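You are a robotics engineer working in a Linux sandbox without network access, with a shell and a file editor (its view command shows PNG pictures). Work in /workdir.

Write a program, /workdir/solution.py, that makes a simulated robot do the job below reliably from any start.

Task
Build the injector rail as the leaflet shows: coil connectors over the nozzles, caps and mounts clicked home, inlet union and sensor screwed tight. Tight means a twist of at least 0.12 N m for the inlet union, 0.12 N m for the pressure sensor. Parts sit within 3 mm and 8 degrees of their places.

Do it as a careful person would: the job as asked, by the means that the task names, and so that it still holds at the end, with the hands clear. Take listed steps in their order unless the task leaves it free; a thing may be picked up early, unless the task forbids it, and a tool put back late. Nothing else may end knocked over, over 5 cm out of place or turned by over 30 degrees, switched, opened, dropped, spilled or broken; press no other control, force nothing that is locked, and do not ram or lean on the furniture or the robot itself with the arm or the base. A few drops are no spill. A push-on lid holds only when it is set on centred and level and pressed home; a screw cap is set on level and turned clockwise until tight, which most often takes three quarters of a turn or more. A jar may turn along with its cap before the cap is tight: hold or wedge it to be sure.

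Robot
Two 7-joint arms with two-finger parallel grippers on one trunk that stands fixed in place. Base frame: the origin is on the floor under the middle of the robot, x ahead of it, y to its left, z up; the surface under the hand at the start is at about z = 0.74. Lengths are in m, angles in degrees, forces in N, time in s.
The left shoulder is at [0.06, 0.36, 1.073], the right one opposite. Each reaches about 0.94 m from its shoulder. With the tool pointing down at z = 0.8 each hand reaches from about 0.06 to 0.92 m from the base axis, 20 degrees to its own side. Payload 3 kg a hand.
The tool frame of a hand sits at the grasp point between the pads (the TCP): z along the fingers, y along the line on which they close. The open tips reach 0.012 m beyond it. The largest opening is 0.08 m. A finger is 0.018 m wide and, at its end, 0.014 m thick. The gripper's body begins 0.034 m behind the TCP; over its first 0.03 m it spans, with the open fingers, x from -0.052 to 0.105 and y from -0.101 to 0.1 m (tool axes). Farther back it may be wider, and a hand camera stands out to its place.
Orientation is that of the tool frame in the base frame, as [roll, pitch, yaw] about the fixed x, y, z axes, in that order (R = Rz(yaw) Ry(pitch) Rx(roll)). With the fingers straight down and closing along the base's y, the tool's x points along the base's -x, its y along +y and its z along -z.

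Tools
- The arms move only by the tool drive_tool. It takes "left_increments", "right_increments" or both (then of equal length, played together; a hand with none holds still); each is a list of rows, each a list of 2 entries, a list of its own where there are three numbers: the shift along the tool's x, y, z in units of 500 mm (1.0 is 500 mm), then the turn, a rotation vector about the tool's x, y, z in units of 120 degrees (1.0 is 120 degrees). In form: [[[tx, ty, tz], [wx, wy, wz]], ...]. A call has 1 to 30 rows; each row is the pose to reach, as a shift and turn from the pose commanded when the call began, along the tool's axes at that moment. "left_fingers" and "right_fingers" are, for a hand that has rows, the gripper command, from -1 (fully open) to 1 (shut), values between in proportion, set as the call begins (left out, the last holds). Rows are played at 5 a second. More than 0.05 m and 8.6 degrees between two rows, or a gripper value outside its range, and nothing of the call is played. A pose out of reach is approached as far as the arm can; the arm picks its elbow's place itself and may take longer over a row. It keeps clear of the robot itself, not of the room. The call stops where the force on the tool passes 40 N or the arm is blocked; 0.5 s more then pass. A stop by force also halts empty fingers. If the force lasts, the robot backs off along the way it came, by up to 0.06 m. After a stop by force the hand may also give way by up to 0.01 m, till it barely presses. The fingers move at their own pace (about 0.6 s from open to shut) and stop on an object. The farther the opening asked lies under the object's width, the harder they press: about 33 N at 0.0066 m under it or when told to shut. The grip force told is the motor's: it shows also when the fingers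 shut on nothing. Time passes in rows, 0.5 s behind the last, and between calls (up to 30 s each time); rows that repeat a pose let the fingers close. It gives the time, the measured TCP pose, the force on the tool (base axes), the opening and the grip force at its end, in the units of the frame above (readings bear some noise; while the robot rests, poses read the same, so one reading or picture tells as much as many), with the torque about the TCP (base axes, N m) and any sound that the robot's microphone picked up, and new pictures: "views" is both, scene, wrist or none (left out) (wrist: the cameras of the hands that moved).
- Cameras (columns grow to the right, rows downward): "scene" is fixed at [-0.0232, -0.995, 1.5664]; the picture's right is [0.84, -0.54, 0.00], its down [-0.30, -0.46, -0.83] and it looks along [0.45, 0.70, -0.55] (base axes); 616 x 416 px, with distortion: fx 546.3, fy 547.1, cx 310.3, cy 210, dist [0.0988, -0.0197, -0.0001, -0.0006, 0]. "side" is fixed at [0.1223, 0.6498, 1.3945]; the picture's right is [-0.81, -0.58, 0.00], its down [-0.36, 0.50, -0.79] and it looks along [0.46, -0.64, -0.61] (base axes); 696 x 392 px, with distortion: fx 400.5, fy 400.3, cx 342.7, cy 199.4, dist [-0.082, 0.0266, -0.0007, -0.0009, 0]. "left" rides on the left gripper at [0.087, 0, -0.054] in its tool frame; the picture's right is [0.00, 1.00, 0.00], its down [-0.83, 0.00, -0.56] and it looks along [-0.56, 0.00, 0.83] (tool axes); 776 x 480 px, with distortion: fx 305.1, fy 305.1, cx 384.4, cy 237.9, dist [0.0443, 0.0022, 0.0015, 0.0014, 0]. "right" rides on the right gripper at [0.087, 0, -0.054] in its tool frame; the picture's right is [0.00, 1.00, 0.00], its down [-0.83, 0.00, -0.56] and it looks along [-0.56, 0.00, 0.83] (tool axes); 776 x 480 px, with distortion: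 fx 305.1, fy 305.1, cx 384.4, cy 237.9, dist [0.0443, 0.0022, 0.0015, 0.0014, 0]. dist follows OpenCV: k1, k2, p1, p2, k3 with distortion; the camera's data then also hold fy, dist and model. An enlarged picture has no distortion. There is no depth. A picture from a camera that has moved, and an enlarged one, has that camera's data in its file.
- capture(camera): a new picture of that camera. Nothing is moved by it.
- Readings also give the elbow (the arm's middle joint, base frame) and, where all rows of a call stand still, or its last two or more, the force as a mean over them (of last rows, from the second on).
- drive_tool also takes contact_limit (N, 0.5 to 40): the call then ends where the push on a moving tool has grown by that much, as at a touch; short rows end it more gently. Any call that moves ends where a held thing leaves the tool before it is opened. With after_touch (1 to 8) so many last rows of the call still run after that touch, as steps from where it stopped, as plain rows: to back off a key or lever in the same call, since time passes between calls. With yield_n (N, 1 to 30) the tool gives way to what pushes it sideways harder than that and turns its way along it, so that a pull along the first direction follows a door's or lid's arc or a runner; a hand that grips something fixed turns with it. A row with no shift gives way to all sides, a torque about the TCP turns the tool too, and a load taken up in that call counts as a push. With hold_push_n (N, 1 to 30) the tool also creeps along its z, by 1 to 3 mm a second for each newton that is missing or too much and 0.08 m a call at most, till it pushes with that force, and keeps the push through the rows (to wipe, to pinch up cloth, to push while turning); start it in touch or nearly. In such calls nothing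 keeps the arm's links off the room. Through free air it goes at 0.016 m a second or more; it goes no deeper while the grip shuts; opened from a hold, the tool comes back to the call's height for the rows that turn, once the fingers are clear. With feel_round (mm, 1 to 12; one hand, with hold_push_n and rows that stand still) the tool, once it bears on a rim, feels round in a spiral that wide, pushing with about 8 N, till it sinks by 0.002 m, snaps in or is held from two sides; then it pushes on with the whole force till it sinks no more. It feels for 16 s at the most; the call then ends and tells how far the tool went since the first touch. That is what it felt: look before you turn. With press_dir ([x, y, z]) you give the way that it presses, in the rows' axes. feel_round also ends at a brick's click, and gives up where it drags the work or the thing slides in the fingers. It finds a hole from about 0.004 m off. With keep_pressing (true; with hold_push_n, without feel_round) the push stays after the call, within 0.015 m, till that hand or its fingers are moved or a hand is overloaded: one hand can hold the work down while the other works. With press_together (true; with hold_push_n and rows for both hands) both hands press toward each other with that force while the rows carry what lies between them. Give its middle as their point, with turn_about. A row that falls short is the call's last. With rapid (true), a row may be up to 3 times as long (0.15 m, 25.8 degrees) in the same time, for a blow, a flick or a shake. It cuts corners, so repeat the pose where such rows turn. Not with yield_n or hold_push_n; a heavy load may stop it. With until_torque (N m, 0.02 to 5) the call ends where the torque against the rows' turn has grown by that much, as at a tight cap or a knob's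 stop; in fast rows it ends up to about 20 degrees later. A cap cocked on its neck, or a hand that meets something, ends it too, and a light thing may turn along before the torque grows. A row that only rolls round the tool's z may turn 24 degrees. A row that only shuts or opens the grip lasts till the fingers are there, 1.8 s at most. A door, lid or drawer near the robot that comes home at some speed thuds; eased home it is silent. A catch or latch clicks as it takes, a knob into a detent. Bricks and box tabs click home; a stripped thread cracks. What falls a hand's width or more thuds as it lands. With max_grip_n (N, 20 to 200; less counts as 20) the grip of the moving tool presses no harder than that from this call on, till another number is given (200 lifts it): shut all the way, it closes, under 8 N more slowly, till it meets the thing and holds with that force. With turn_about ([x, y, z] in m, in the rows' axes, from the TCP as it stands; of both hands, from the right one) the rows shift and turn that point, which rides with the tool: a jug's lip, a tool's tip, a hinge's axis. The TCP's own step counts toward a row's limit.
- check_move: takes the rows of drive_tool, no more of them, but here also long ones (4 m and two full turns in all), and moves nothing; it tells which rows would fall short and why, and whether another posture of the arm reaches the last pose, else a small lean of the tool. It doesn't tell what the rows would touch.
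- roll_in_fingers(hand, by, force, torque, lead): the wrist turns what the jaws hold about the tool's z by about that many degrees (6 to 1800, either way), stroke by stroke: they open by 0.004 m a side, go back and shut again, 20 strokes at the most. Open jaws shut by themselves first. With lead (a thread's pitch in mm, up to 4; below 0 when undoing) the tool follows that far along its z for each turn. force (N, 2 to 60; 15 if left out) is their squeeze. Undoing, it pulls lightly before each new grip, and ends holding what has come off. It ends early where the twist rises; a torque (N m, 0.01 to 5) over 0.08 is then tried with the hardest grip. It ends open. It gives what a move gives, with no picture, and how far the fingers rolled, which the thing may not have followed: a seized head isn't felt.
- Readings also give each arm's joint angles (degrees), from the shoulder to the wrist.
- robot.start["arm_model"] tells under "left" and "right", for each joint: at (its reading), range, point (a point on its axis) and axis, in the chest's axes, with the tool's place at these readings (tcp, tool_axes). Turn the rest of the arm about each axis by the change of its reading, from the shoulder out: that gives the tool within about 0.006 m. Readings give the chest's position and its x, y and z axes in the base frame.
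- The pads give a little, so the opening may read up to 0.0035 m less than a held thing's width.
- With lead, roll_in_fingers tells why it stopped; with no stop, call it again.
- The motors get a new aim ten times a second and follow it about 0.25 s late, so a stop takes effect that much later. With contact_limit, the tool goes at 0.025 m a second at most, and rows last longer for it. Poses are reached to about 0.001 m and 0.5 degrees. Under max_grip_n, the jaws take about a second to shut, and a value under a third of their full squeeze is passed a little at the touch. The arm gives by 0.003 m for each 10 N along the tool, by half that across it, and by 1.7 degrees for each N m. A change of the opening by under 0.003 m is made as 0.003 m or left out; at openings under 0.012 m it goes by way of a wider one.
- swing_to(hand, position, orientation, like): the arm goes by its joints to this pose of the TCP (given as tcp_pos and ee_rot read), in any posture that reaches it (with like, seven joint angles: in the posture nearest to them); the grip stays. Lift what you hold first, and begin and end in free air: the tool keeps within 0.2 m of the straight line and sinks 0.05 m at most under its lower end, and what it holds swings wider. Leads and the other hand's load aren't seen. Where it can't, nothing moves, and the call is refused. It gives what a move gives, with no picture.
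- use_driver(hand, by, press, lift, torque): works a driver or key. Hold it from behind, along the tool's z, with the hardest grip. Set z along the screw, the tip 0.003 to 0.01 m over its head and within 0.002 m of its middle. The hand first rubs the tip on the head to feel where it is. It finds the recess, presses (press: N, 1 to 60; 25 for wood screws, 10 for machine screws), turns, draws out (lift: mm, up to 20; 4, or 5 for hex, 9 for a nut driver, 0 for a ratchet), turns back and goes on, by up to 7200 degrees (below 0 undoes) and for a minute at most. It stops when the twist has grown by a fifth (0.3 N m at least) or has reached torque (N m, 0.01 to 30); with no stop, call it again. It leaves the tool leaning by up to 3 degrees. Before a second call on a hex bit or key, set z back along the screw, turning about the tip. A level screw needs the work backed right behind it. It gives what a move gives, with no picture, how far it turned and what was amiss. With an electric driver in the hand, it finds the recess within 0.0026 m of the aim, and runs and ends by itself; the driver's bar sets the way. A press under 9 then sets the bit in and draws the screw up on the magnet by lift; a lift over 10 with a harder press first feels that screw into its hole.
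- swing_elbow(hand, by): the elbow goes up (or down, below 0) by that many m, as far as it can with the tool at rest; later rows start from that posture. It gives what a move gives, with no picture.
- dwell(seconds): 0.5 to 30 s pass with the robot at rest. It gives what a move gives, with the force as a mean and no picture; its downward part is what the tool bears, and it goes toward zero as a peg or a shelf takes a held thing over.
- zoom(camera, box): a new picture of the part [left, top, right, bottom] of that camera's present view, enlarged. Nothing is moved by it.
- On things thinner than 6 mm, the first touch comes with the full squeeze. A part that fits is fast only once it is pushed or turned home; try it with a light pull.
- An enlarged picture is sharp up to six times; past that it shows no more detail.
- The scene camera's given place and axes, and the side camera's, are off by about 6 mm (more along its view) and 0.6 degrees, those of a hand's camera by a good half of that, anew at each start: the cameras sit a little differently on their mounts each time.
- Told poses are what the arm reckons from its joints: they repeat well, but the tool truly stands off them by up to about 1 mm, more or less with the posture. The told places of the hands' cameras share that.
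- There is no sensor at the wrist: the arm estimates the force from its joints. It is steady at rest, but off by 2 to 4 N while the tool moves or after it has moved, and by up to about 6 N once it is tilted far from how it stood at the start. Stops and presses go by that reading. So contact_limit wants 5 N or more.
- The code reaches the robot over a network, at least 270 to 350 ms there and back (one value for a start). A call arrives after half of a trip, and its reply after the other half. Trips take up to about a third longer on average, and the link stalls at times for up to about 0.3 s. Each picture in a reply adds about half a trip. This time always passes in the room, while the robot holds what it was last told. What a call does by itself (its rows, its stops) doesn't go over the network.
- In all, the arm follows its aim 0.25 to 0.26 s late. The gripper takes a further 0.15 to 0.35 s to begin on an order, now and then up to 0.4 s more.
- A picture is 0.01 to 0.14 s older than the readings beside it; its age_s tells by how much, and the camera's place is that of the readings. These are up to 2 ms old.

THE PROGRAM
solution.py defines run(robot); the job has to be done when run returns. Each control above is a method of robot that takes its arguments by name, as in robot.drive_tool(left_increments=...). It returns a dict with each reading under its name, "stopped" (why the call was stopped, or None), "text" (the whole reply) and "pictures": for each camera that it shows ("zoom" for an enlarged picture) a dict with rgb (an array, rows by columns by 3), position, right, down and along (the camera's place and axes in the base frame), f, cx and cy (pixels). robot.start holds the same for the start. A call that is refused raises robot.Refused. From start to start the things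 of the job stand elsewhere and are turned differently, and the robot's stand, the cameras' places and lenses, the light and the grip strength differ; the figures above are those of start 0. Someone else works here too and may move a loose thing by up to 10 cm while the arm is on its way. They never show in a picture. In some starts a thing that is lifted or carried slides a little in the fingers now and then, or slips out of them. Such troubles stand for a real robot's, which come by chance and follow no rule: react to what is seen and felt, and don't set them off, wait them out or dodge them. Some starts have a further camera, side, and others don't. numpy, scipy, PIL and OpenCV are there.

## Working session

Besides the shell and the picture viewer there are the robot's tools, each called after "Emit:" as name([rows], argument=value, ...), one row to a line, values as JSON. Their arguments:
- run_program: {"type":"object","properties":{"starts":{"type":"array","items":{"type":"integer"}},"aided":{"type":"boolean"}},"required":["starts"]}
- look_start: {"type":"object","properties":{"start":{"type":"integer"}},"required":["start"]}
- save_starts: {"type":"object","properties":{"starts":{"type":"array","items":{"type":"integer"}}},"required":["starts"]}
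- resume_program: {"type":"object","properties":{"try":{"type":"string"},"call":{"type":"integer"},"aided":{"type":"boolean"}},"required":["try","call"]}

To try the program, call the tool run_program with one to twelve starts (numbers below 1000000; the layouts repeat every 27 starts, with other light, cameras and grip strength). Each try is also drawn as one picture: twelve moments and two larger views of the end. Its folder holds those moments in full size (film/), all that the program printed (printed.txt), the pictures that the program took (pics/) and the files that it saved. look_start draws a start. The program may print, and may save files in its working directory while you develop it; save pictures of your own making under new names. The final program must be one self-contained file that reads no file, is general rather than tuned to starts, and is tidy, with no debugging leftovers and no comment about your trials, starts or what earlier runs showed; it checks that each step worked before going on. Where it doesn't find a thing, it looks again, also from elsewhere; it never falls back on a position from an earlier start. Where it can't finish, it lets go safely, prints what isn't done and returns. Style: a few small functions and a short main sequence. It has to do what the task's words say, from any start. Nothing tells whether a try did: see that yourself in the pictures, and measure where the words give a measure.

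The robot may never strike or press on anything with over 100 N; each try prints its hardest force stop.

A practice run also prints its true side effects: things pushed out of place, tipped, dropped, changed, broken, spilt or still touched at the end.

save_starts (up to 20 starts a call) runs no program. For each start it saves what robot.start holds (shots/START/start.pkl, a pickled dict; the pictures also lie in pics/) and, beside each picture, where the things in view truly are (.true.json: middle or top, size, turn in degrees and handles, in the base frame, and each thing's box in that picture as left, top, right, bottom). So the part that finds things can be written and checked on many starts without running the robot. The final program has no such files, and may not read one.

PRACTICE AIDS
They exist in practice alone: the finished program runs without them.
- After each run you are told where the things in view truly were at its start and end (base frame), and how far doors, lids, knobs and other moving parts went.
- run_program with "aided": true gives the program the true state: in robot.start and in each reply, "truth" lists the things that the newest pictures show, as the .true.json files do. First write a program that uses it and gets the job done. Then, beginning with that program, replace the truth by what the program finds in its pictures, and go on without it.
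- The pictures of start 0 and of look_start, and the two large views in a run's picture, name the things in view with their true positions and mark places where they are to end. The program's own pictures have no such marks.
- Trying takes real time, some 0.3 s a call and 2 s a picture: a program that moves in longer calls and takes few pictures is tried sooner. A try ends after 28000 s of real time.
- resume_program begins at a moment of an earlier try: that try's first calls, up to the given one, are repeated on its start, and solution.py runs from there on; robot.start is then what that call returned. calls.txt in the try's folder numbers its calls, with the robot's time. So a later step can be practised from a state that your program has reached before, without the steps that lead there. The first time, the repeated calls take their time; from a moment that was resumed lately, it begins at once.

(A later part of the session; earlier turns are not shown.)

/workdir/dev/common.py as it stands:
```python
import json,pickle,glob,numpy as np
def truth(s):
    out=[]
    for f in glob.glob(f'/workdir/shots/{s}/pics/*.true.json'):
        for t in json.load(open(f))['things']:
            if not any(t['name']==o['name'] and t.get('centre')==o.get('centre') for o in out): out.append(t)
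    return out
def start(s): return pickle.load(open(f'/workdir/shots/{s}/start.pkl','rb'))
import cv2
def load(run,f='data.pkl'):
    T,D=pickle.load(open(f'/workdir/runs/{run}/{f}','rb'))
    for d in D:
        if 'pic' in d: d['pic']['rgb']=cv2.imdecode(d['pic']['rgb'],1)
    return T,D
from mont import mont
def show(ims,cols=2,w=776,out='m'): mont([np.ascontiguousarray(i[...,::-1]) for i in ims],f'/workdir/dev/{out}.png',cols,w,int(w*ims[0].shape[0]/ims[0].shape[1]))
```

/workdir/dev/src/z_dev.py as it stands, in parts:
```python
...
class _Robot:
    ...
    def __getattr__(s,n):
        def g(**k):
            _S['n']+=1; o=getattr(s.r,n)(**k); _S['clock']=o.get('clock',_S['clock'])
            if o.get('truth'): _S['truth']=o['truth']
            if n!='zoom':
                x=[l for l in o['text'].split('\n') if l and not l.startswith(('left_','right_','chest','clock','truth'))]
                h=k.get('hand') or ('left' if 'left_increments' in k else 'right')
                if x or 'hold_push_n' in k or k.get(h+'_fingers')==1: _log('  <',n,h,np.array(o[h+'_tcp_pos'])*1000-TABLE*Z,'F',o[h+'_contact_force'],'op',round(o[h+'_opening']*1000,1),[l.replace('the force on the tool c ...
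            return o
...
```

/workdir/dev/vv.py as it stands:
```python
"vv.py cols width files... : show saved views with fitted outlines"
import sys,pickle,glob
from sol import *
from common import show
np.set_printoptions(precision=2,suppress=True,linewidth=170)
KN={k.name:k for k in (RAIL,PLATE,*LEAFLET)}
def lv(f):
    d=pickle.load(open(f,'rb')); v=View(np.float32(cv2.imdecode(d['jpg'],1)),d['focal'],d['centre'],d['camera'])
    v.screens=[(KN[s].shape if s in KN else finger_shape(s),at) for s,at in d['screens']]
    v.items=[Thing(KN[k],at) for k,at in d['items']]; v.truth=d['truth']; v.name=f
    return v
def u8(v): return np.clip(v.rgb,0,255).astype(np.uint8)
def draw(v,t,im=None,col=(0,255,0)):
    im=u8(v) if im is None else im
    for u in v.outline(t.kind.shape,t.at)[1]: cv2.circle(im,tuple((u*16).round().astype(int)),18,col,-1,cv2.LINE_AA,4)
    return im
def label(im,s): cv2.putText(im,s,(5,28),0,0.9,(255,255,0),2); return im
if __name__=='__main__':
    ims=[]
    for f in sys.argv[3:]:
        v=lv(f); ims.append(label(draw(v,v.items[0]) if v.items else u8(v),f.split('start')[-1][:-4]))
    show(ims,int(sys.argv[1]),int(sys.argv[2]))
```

View /workdir/runs/015_start0/film.png

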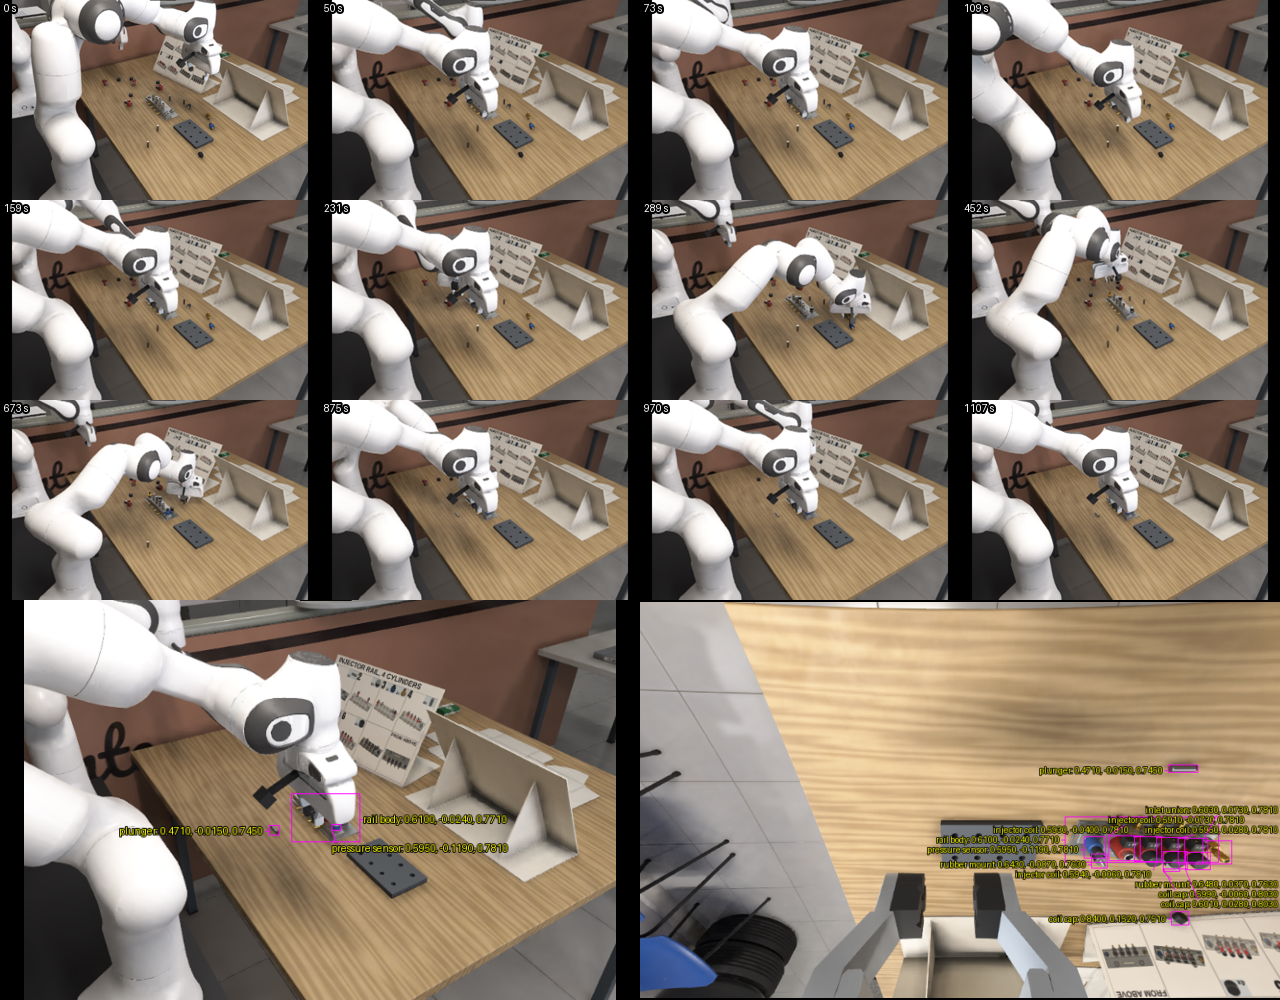

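```bash
cd /workdir && sed -i "s/('left_','right_','chest','clock','truth')/('left_','right_','chest','clock','truth','left joints','right joints')/" dev/src/z_dev.py
for s in 0 1 2; do sed -i -E 's/"(left|right) joints allow[^"]*",? ?//; /op [0-9.]+ \[\]$/d' runs/015_start$s/log.txt; done
for s in 0 1 2; do echo == $s; awk '/PICK  plunger/{p=1} /PICK  coil/{p=0} p' runs/015_start$s/log.txt | grep  "INSERT\|depth\|drive\|PRINT\|swing\|check_grip\|SET_DOWN\|HAND" | grep -v "safe way"| cut -c1-250; done
```

```text
== 0
[211 609s] INSERT  left plunger(-51, -11.5)
[213 610s]    fit check_grip 0.79 [-0.4  0.2  0.7] [-0.1  0.6  0. ]
[216 614s]    fit check_grip 0.79 [ 0.5  0.  -0.4] [-0.  -0.7 -0. ]
[219 621s]    depth 15.7 xy [-50.7 -11.3]
[223 624s]   PRINT inspect 0.66 [-0.1 -1.   0.9] [-0.6 -0.3 -0.1] False
[230 644s] INSERT  right plunger(-17, -11.5)
[232 646s]    fit check_grip 0.73 [ 0.4 -0.3  0.2] [ 0.3 -0.2 -0. ]
[235 650s]    fit check_grip 0.61 [11.3  0.8 -1.1] [ 0.2 11.5 -0. ]
[238 657s]    depth 15.0 xy [-17.8 -11.7]
[242 660s]   PRINT inspect 0.57 [ 1.1 -1.1 -1.4] [ 0.2  0.  -0.1] False
[248 676s]    < drive_tool right [741.8 -57.7 135.4] F [-2.5, -1.0, -2.5] op 0.0 ['stopped in row 7 (right hand): the held thing left the tool; the commanded pose is now the measured one']
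[248 676s] PRINT plunger: the plunger slipped out of the right hand
[256 694s] INSERT  right plunger(17, -11.5)
[258 696s]    fit check_grip 0.73 [0.3 0.1 0.2] [ 0.3 -0.3 -0. ]
[261 700s]    fit check_grip 0.57 [11.6  1.  -3.1] [ 0.6 18.7 -0.1]
[264 707s]    depth 15.4 xy [ 16.6 -11.3]
[268 711s]   PRINT inspect 0.57 [ 1.1 -1.2 -1.8] [ 0.2 -0.   0.2] False
[274 728s]    < drive_tool right [775.5 -56.4 135.2] F [-1.1, -1.8, -0.1] op 0.0 ['heard: thud', 'stopped in row 8 (right hand): the held thing left the tool; the commanded pose is now the measured one']
[274 728s] PRINT plunger: the plunger slipped out of the right hand
[282 744s] INSERT  right plunger(51, -11.5)
[283 744s] INSERT  right plunger(51, -11.5)
[284 744s] INSERT  right plunger(51, -11.5)
[285 744s] INSERT  right plunger(51, -11.5)
[286 744s] INSERT  right plunger(51, -11.5)
[287 744s] INSERT  right plunger(51, -11.5)
[288 744s] INSERT  right plunger(51, -11.5)
[289 744s] INSERT  right plunger(51, -11.5)
[290 744s] INSERT  right plunger(51, -11.5)
[291 744s] INSERT  right plunger(51, -11.5)
[291 744s] SET_DOWN  right
== 1
[199 591s] INSERT  right plunger(-51, -11.5)
[201 593s]    fit check_grip 0.79 [0.2 0.1 0.1] [-1.  -0.1 -0. ]
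[204 596s]    fit check_grip 0.62 [10.2  0.2 -0.2] [-0.3 16.8 -0. ]
[207 604s]    depth 15.0 xy [-52.  -11.5]
[211 607s]   PRINT inspect 0.51 [ 1.6 -1.2 -1. ] [0.4 0.1 0. ] False
[217 623s] INSERT  right plunger(-17, -11.5)
[219 626s]    fit check_grip 0.75 [ 0.2 -0.2  0.1] [-0.  -0.3 -0. ]
[222 629s]    fit check_grip 0.60 [ 8.4 -0.5  2.3] [-0.   8.5 -0. ]
[225 636s]    depth 15.0 xy [-17.3 -12.2]
[229 639s]   PRINT inspect 0.54 [ 1.3  1.  -0.1] [-0.2 -0.1  0. ] False
[235 655s] INSERT  right plunger(17, -11.5)
[237 658s]    fit check_grip 0.17 [ -8.8 -10.8  -3.5] [ 0.  -8.6  0. ]
[237 658s] PRINT plunger: the plunger cannot be made out in the right hand
[239 658s] INSERT  right plunger(17, -11.5)
[241 664s]    fit check_grip 0.60 [-0.4 -9.7  6.3] [ 0.2 13.6  0. ]
[245 668s]    fit check_grip 0.51 [ 2.3  0.3 11.8] [ 0.6  1.9 -0.1]
[248 676s]    depth 15.1 xy [ 16.3 -12.2]
[252 679s]   PRINT inspect 0.51 [ 2.  -0.3 -1.7] [-0.1  0.2 -0.1] False
[258 695s] INSERT  right plunger(51, -11.5)
[260 698s]    fit check_grip 0.68 [ 0.  -0.2  0.1] [ 0.2 -0.4 -0. ]
[263 702s]    fit check_grip 0.68 [-0.  0.  0.] [-0.1  0.1 -0. ]
[266 708s]    depth 15.9 xy [ 51.6 -11.6]
[270 712s]   PRINT inspect 0.7 [0.8 0.6 0.6] [ 1.1 -0.1  0.1] False
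== 2
[276 750s] INSERT  left plunger(-51, -11.5)
[278 752s]    fit check_grip 0.49 [ 6.2  0.5 -1.7] [-0.5  9.1  0. ]
[282 756s]    fit check_grip 0.67 [-2.7 -0.6 -2. ] [ 0.9 -9.9 -0.1]
[285 761s]    < drive_tool left [491.4  44.   94.7] F [0.0, -0.4, 0.4] op 9.0 ['stopped in row 5 (left hand): touch']
[285 761s]    depth -5.0 xy [-50.4 -11.3]
[286 778s]    < drive_tool left [491.9  45.7  91.8] F [-4.0, 1.3, 9.8] op 9.0 ['the left tool went since the first touch: [0.0003, 0.0017, -0.0027]']
[286 778s]    depth -2.2 xy [-52.  -12.1]
[287 780s]    < drive_tool left [492.   45.3  91.8] F [0.1, 0.8, 2.4] op 9.0 ['stopped in row 3 (left hand): touch']
[287 780s]    depth -2.2 xy [-51.8 -11.8]
[287 780s] PRINT plunger: the plunger did not go into its seat
[293 781s] INSERT  left plunger(-51, -11.5)
[294 781s]    fit check_grip 0.67 [-4.2  0.1  1.6] [-0.3  4.1 -0. ]
[298 794s]    fit check_grip 0.64 [ 0.3  0.  -0.2] [-0.  -0.4 -0. ]
[301 800s]    depth 14.4 xy [-50.8 -11.8]
[305 804s]   PRINT inspect 0.59 [-0.2  0.6 -0.3] [ 0.7  0.2 -0. ] False
[312 823s] INSERT  right plunger(-17, -11.5)
[314 826s]    fit check_grip 0.78 [ 0.2 -0.1  0.2] [ 0.  -0.4  0. ]
[317 830s]    fit check_grip 0.67 [-3.8  0.1  2.6] [ 0.2  6.8 -0. ]
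[320 836s]    < drive_tool right [474.   21.1  93.9] F [1.3, -0.6, 1.0] op 9.0 ['stopped in row 8 (right hand): touch']
[320 836s]    depth 1.4 xy [-17.8 -11.6]
[321 845s]    < drive_tool right [477.3  23.8  75.7] F [0.9, -0.5, 0.9] op 9.0 ['the right tool went since the first touch: [0.002, 0.0026, -0.0082]', 'stopped in row 3 (right hand): it sank and bears again, or is held from two sides; the commanded p
[321 845s]    depth 19.8 xy [-20.9 -11.5]
[322 846s]    depth 15.3 xy [-21.1 -12. ]
[326 850s]   PRINT inspect 0.73 [ 1.5 -0.4  2.3] [ 0.1 -0.2  0.5] False
[332 866s] INSERT  right plunger(17, -11.5)
[334 868s]    fit check_grip 0.78 [0.3 0.  0.1] [ 0.  -0.3 -0. ]
[337 872s]    fit check_grip 0.59 [10.8  0.3 -0.8] [ 1.  10.3 -0.2]
[340 879s]    depth 15.5 xy [ 16.3 -11.2]
[344 882s]   PRINT inspect 0.49 [ 1.6  0.2 -1.6] [-0.2  0.3 -0. ] False
[350 897s] INSERT  right plunger(51, -11.5)
[352 899s]    fit check_grip 0.54 [ 0.5 -0.1  4.6] [ 0.  16.4 -0.1]
[356 906s]    fit check_grip 0.76 [-0.1  0.  -4.8] [ -0.2 -16.6   0. ]
[359 912s]    < drive_tool right [429.8 -23.   92. ] F [1.1, -1.3, 2.0] op 9.0 ['stopped in row 7 (right hand): touch']
[359 912s]    depth 0.1 xy [ 51.1 -11.2]
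[360 930s]    < drive_tool right [430.  -22.8  75.6] F [-2.7, -2.2, 9.7] op 9.0 ['the right tool went since the first touch: [0.0002, 0.0002, 0.0]']
[360 930s]    depth 16.5 xy [ 50.9 -11.2]
[361 932s]    depth 16.5 xy [ 50.6 -10.9]
[365 935s]   PRINT inspect 0.73 [0.  0.  0.2] [ 0.1 -0.3  0.1] False
```

```bash
cd /workdir/dev && r=../runs/015_start; python vv.py 4 490 ${r}0/v0216* ${r}0/v0232* ${r}0/v0235* ${r}0/v0261* ${r}1/v0204* ${r}1/v0237* ${r}1/v0241* ${r}1/v0245* ${r}2/v0278* ${r}2/v0282* ${r}2/v0317* ${r}2/v0352* ${r}0/v0223* ${r}0/v0242* ${r}2/v0305* ${r}2/v0326*
```

```text
(no output)
```

View /workdir/dev/m.png

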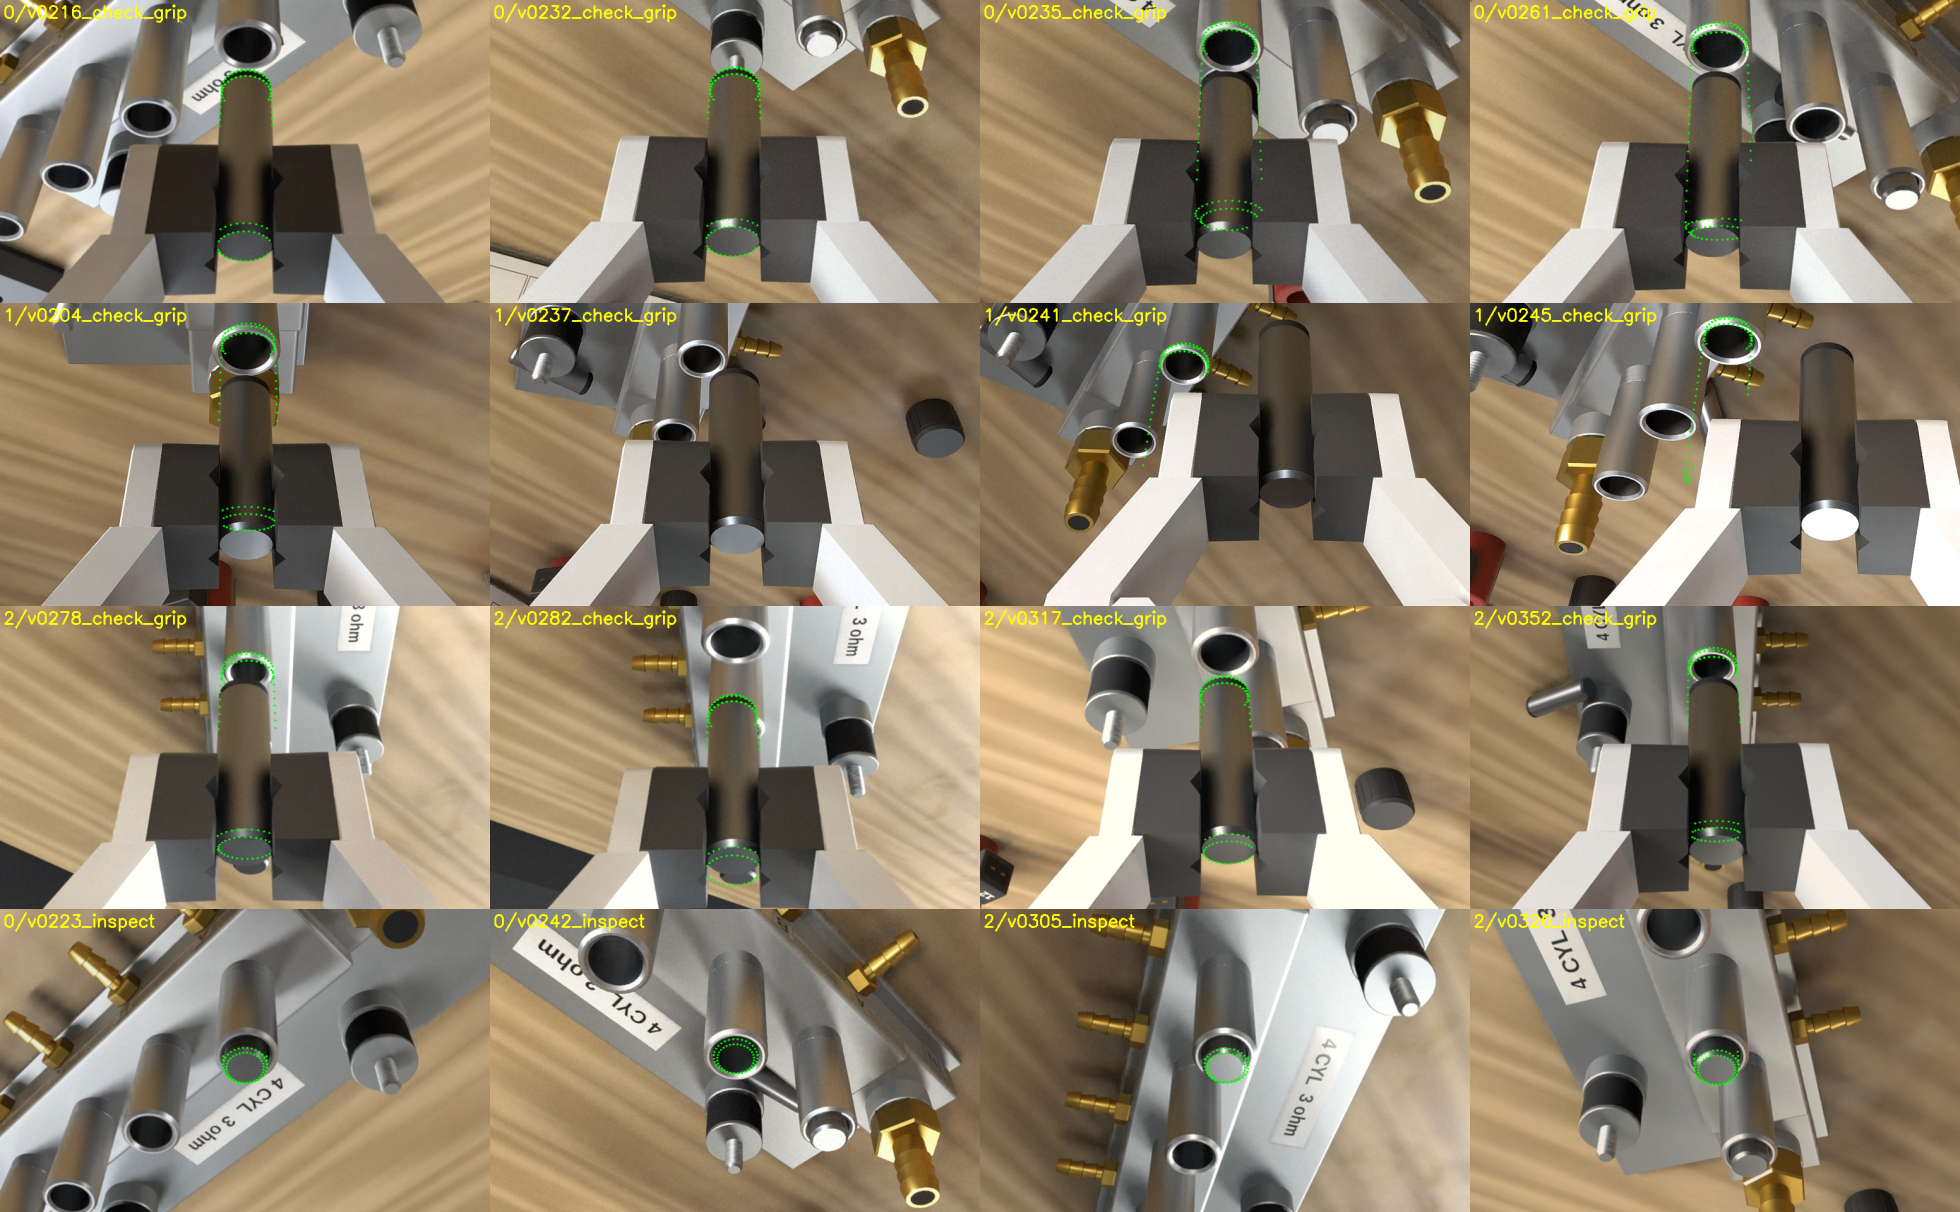

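```bash
cd /workdir && for s in 0 1 2; do echo == $s; grep -B3 -A5 "slipped out" runs/015_start$s/log.txt | grep -v "missing\|LOOK" | cut -c1-200; done; echo; for s in 0 1 2; do echo == $s; awk '/PICK/{k=$4$5; sub(/@.*/,"",k); printf "\n%s:",k} /check_grip/{sub(/.*check_grip/,""); gsub(/ +/," "); printf "%s |",$0} /depth/{printf " d%s",$4}' runs/015_start$s/log.txt | grep -v plunger; done
```

```text
== 0
[242 660s] PICK  plunger@[741.6 -58.4  17.1] t0 h-0 right [741.6 -58.4  31.1] y45 p0 20.03
[244 665s]    identify [741.6 -58.4  17.1] -> plunger@[741.8 -57.7  17.1] t0 h0 1.03 [(0.72, 'plunger'), (0.42, 'plunger')]
[248 676s]    < drive_tool right [741.8 -57.7 135.4] F [-2.5, -1.0, -2.5] op 0.0 ['stopped in row 7 (right hand): the held thing left the tool; the commanded pose is now the measured one']
[248 676s] PRINT plunger: the plunger slipped out of the right hand
[248 676s]  SCAN right [741.8 -57.7 135.4] y46 p-0
[250 676s]    identify [773.6 -58.   12. ] -> plunger@[784.  -55.2   4.8] t90 h93 0.99 [(0.7, 'plunger'), (0.32, 'plunger')]
[250 676s]  SEARCH_FOR_MISSING  [741.8 -57.7 875.4]
--
[268 711s] PICK  plunger@[784.  -55.2   4.8] t90 h93 right [775.  -55.8  14.2] y3 p0 19.90
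[270 715s]    identify [784.  -55.2   4.8] -> plunger@[784.1 -55.4   4.9] t90 h93 1.03 [(0.77, 'plunger'), (0.53, 'plunger')]
[274 728s]    < drive_tool right [775.5 -56.4 135.2] F [-1.1, -1.8, -0.1] op 0.0 ['heard: thud', 'stopped in row 8 (right hand): the held thing left the tool; the commanded pose is now the measured on
[274 728s] PRINT plunger: the plunger slipped out of the right hand
[274 728s]  SCAN right [775.5 -56.4 135.2] y3 p0
[276 728s]    identify [815.4 -50.5  12. ] -> plunger@[811.7 -52.9   4.9] t90 h-86 0.98 [(0.71, 'plunger'), (0.52, 'plunger')]
[276 728s]  SEARCH_FOR_MISSING  [775.5 -56.4 875.2]
--
[371 932s]    identify [621.3 340.5   8.4] -> cap@[620.6 341.3   8.3] t0 h-1 0.97 [(0.7, 'cap'), (0.6, 'cap')]
[375 945s] INSERT  left cap(-51, -11.5)
[376 947s]    < swing_to left [633.5 203.6 135.2] F [2.6, -2.5, -0.1] op 0.0 ['heard: thud', 'stopped (left hand): the held thing left the tool; the commanded pose is now the measured one']
[376 947s] PRINT cap: the cap slipped out of the left hand
[376 947s]  SCAN left [633.5 203.6 135.2] y-33 p-0
[378 947s]    identify [567.7  49.9  12. ] -> None None [(0.61, 'plunger'), (0.46, 'plunger')]
[378 947s]  SEARCH_FOR_MISSING  [633.5 203.6 875.2]
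== 1
[111 203s] PICK  inlet union@[ 819.3 -414.8   10.6] t100 h61 right [ 814.8 -412.9   16.9] y-23 p25 29.99
[114 250s]    identify [ 819.3 -414.8   10.6] -> inlet union@[ 820.3 -417.4   10.3] t101 h61 0.86 [(0.64, 'inlet union'), (0.57, 'inlet union')]
[118 262s]    < drive_tool right [ 815.3 -415.6  106.7] F [-0.1, -2.4, -0.3] op 0.0 ['stopped in row 5 (right hand): the held thing left the tool; the commanded pose is now the measured one']
[118 262s] PRINT inlet union: the inlet union slipped out of the right hand
[119 263s]  SCAN right [ 814.9 -415.6  135. ] y-23 p25
[121 263s]    identify [ 789.5 -392.6   12. ] -> inlet union@[ 798.7 -401.2    9.6] t101 h60 0.88 [(0.66, 'inlet union'), (0.58, 'inlet union')]
[121 263s]  SEARCH_FOR_MISSING  [ 814.9 -415.6  875. ]
--
[307 791s] PICK  coil@[706.  101.1  14.2] t0 h-126 right [705.5 101.5  26.2] y54 p12 48.77
[310 801s]    identify [706.  101.1  14.2] -> coil@[705.3 100.3  13.7] t0 h-126 0.96 [(0.66, 'coil'), (0.57, 'coil')]
[314 813s]    < drive_tool right [704.9 100.7 104.3] F [0.5, -2.7, -0.4] op 0.0 ['stopped in row 5 (right hand): the held thing left the tool; the commanded pose is now the measured one']
[314 813s] PRINT coil: the coil slipped out of the right hand
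[315 814s]  SCAN right [704.4 100.8 134.9] y54 p12
[317 814s]    identify [722.4 116.6  12. ] -> coil@[716.8 113.3  13.6] t0 h-148 0.97 [(0.67, 'coil'), (0.57, 'coil')]
[318 814s]    identify [811.8 -43.6  12. ] -> None None [(0.53, 'plunger'), (0.41, 'rubber mount')]
[319 814s]    identify [813.7 -24.9  12. ] -> None None [(0.53, 'plunger'), (0.41, 'plunger')]
== 2

== 0

rubbermount: 0.69 [ 1. 0. -0.7] [ 0. 0.4 -0.1] | 0.68 [-0.4 0.2 -0. ] [0. 0. 0.] | 0.65 [ 0. -0. 0.] [ 0.1 -0.1 0. ] | d6.1
rubbermount:
rubbermount: 0.56 [-0. -0.3 -0.1] [-0. -0.1 0.4] | 0.66 [ 0.3 0.2 -0.5] [-0.2 -0.4 0. ] | 0.69 [-0.5 -0. 0.4] [-0. 0.4 0. ] | d6.2
inletunion:
inletunion: 0.59 [ 0.6 -0.3 2. ] [-1.6 3.3 1.4] | 0.56 [-0.3 0. 0.8] [-0.1 3.4 -2.2] | 0.55 [-1.4 0.1 1.4] [ 1.6 0.5 -1.2] | d5.2
pressuresensor: 0.66 [-0.4 -0.1 1.1] [ 0. -1.3 -0.2] | 0.72 [ 0.2 -0.3 -0.2] [ 0.2 -0.2 -0. ] | 0.71 [-0. -0. -0.] [-0. -0.1 -0.1] | d2.3
coil: 0.66 [-0.5 -0.6 -0.1] [-0.2 0.2 -0.1] | 0.66 [-0. 0. 0.] [-0.1 0. -0.1] | d30.5
coil: 0.67 [-0.2 -0.6 -0.7] [-0.1 0.2 -0.1] | 0.67 [ 0.3 -0. -0.2] [0. 0. 0.] | d34.5
coil: 0.69 [-0.1 0.6 0.1] [0.4 0.2 0.2] | 0.68 [ 0.1 -0. -0. ] [0. 0.2 0.4] | d34.9
coil: 0.69 [ 0.2 0.8 -0.1] [0.1 0.2 0.3] | 0.67 [ 0. 0. -0.1] [ 0.1 -0. 0.5] | d34.6
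cap:
cap: 0.81 [ 0.7 -0.1 -0.2] [-0.1 0.3 0. ] | 0.75 [ 0.1 0. -0.1] [0. 0. 0.] | d5.0
cap: 0.81 [0.2 0.1 0. ] [-0. 0.3 0. ] | 0.77 [ 0.1 -0. -0.1] [0.1 0.1 0. ] | d-0.7 d4.8 d4.7
cap: 0.81 [ 0.2 0.1 -0.4] [-0. 0.3 -0. ] | 0.75 [ 0.1 -0. -0.1] [ 0.1 0. -0. ] | d-1.3 d4.6 d4.5
== 1

rubbermount: 0.71 [ 0.3 -0.1 -0.1] [-0. 0.1 0.1] | 0.58 [ 0.2 0.2 -0.3] [ 0.3 -0. -0. ] | 0.59 [-0.3 0. 0.3] [-0. 0.2 -0. ] | d6.1
inletunion:
inletunion: 0.66 [ 0.1 -0.3 1.2] [-0.1 -0.6 0.5] | 0.60 [ 0.3 -0.2 0.2] [ 0.3 -0.5 -0. ] | 0.58 [ 0.1 -0. -0.1] [-0.1 -0.1 0.1] | d2.6
pressuresensor:
pressuresensor: 0.47 [0.7 0.2 0.1] [ 0. -0.3 -0.1] | 0.71 [ 0.5 -0.1 0. ] [-0.2 0.3 0.1] | 0.73 [ 0. -0. -0.1] [ 0. -0.1 0.1] | d2.8
coil: 0.68 [0.1 0.3 1.9] [ 0.3 -0.1 -0.2] | 0.68 [-0.1 -0. 0.1] [ 0. -0.1 -0. ] | d32.0
coil: 0.67 [-0.2 0.5 -0.1] [-0.2 0.1 -0.1] | 0.68 [ 0.3 -0. -0.2] [-0.1 0.1 -0. ] | d35.1
coil:
coil: 0.65 [ 0.9 -0.4 -0.3] [0.1 0.1 0.5] | 0.65 [ 0.2 -0.1 -0.1] [0.3 0. 0.3] | d34.6
coil:
coil: 0.74 [ 0.3 -0.6 0.1] [ 0.3 0. -0.2] | 0.74 [-0. 0. 0.] [0. 0.1 0.1] | d35.2
cap: 0.79 [ 1.1 -0.1 0.1] [-0.1 0.3 0. ] | 0.82 [ 0.2 -0. -0.1] [-0. 0.1 0. ] | d0.3 d5.1 d5.0
cap: 0.79 [ 1.3 -0.1 0. ] [-0.1 0.3 0. ] | 0.67 [ 0.8 -0.1 -0.7] [0.2 0. 0. ] | d-0.8 d4.4 d4.4
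cap: 0.78 [ 0.7 -0.1 -0.1] [-0.1 0.4 -0. ] | 0.71 [ 0.1 0. -0.1] [-0.1 0. -0. ] | d0.3 d5.5 d5.7
cap: 0.69 [ 1.4 0. -0.2] [-0.2 0.6 0. ] | 0.72 [-0.2 -0. 0.2] [ 0. -0.1 0. ] | d-0.9 d5.2 d5.2
== 2

rubbermount: 0.68 [ 0. 0.1 -0.5] [-0. 0.3 0. ] | 0.69 [ 0.3 0.1 -0.2] [ 0.1 -0.1 -0. ] | 0.68 [-0.3 0. 0.2] [ 0. 0.2 -0. ] | d6.0
rubbermount:
rubbermount: 0.64 [ 0.3 0. -0. ] [-0.1 0.3 0.2] | 0.62 [-0.4 0.1 0.5] [ 0.1 1.2 -0. ] | 0.61 [ 0.2 -0.1 -0.1] [-0.3 -0.1 0. ] | d1.3 d6.1 d6.0
inletunion: 0.64 [ 0.2 -0. 1. ] [0.2 0.4 0.1] | 0.59 [-0.7 -0.4 1.1] [ 0.2 1.3 -0.1] | 0.56 [ 0.2 -0. -0.1] [-0. -1.3 -0.1] | 0.57 [ 0.1 -0. -0. ] [0.2 0.4 0.3] | 0.58 [-0.1 0. 0.1] [-0.1 -0.2 0. ] | d2.0
pressuresensor: 0.68 [0.6 0.2 0.5] [-0.1 -0. -0.2] | 0.69 [0.1 0. 0.1] [ 0. -0.1 0. ] | 0.69 [ 0.1 0. -0.1] [-0. -0.1 0. ] | d2.4
coil: 0.69 [ 0.2 -0.6 -0.2] [ 0.1 0.1 -0. ] | 0.68 [-0.1 0. 0.1] [-0. -0.1 -0.1] | d35.4
coil: 0.70 [-0. -0.6 -0.3] [ 0. 0.1 -0.1] | 0.70 [ 0.1 0. -0.1] [-0. -0. 0.1] | d35.0
coil: 0.71 [0.2 0.6 0.1] [0. 0.2 0.1] | 0.71 [ 0.1 0. -0.1] [-0.1 0.1 0. ] | d34.8
coil: 0.72 [-0. 0.5 -0.4] [0.3 0.2 0.3] | 0.70 [ 0.3 0. -0.2] [-0. 0.1 -0.1] | d34.9
cap: 0.76 [ 1. -0. -0.] [ 0.1 0.4 -0. ] | 0.75 [-0. -0. 0.] [ 0.1 0. -0. ] | d5.6
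cap: 0.77 [0.3 0.1 0. ] [ 0. 0.5 -0. ] | 0.73 [-0.1 -0.1 0. ] [ 0.1 -0.1 -0. ] | d0.3 d6.5 d6.5
cap: 0.77 [0.5 0.1 0.1] [0. 0.8 0. ] | 0.69 [ 0.2 -0.1 -0.1] [ 0.2 -0.3 0. ] | d0.1 d5.1 d5.2
cap: 0.78 [1. 0. 0.2] [-0.2 0.4 0. ] | 0.76 [ 0.2 0. -0.1] [-0. 0. -0.] | d5.3
```

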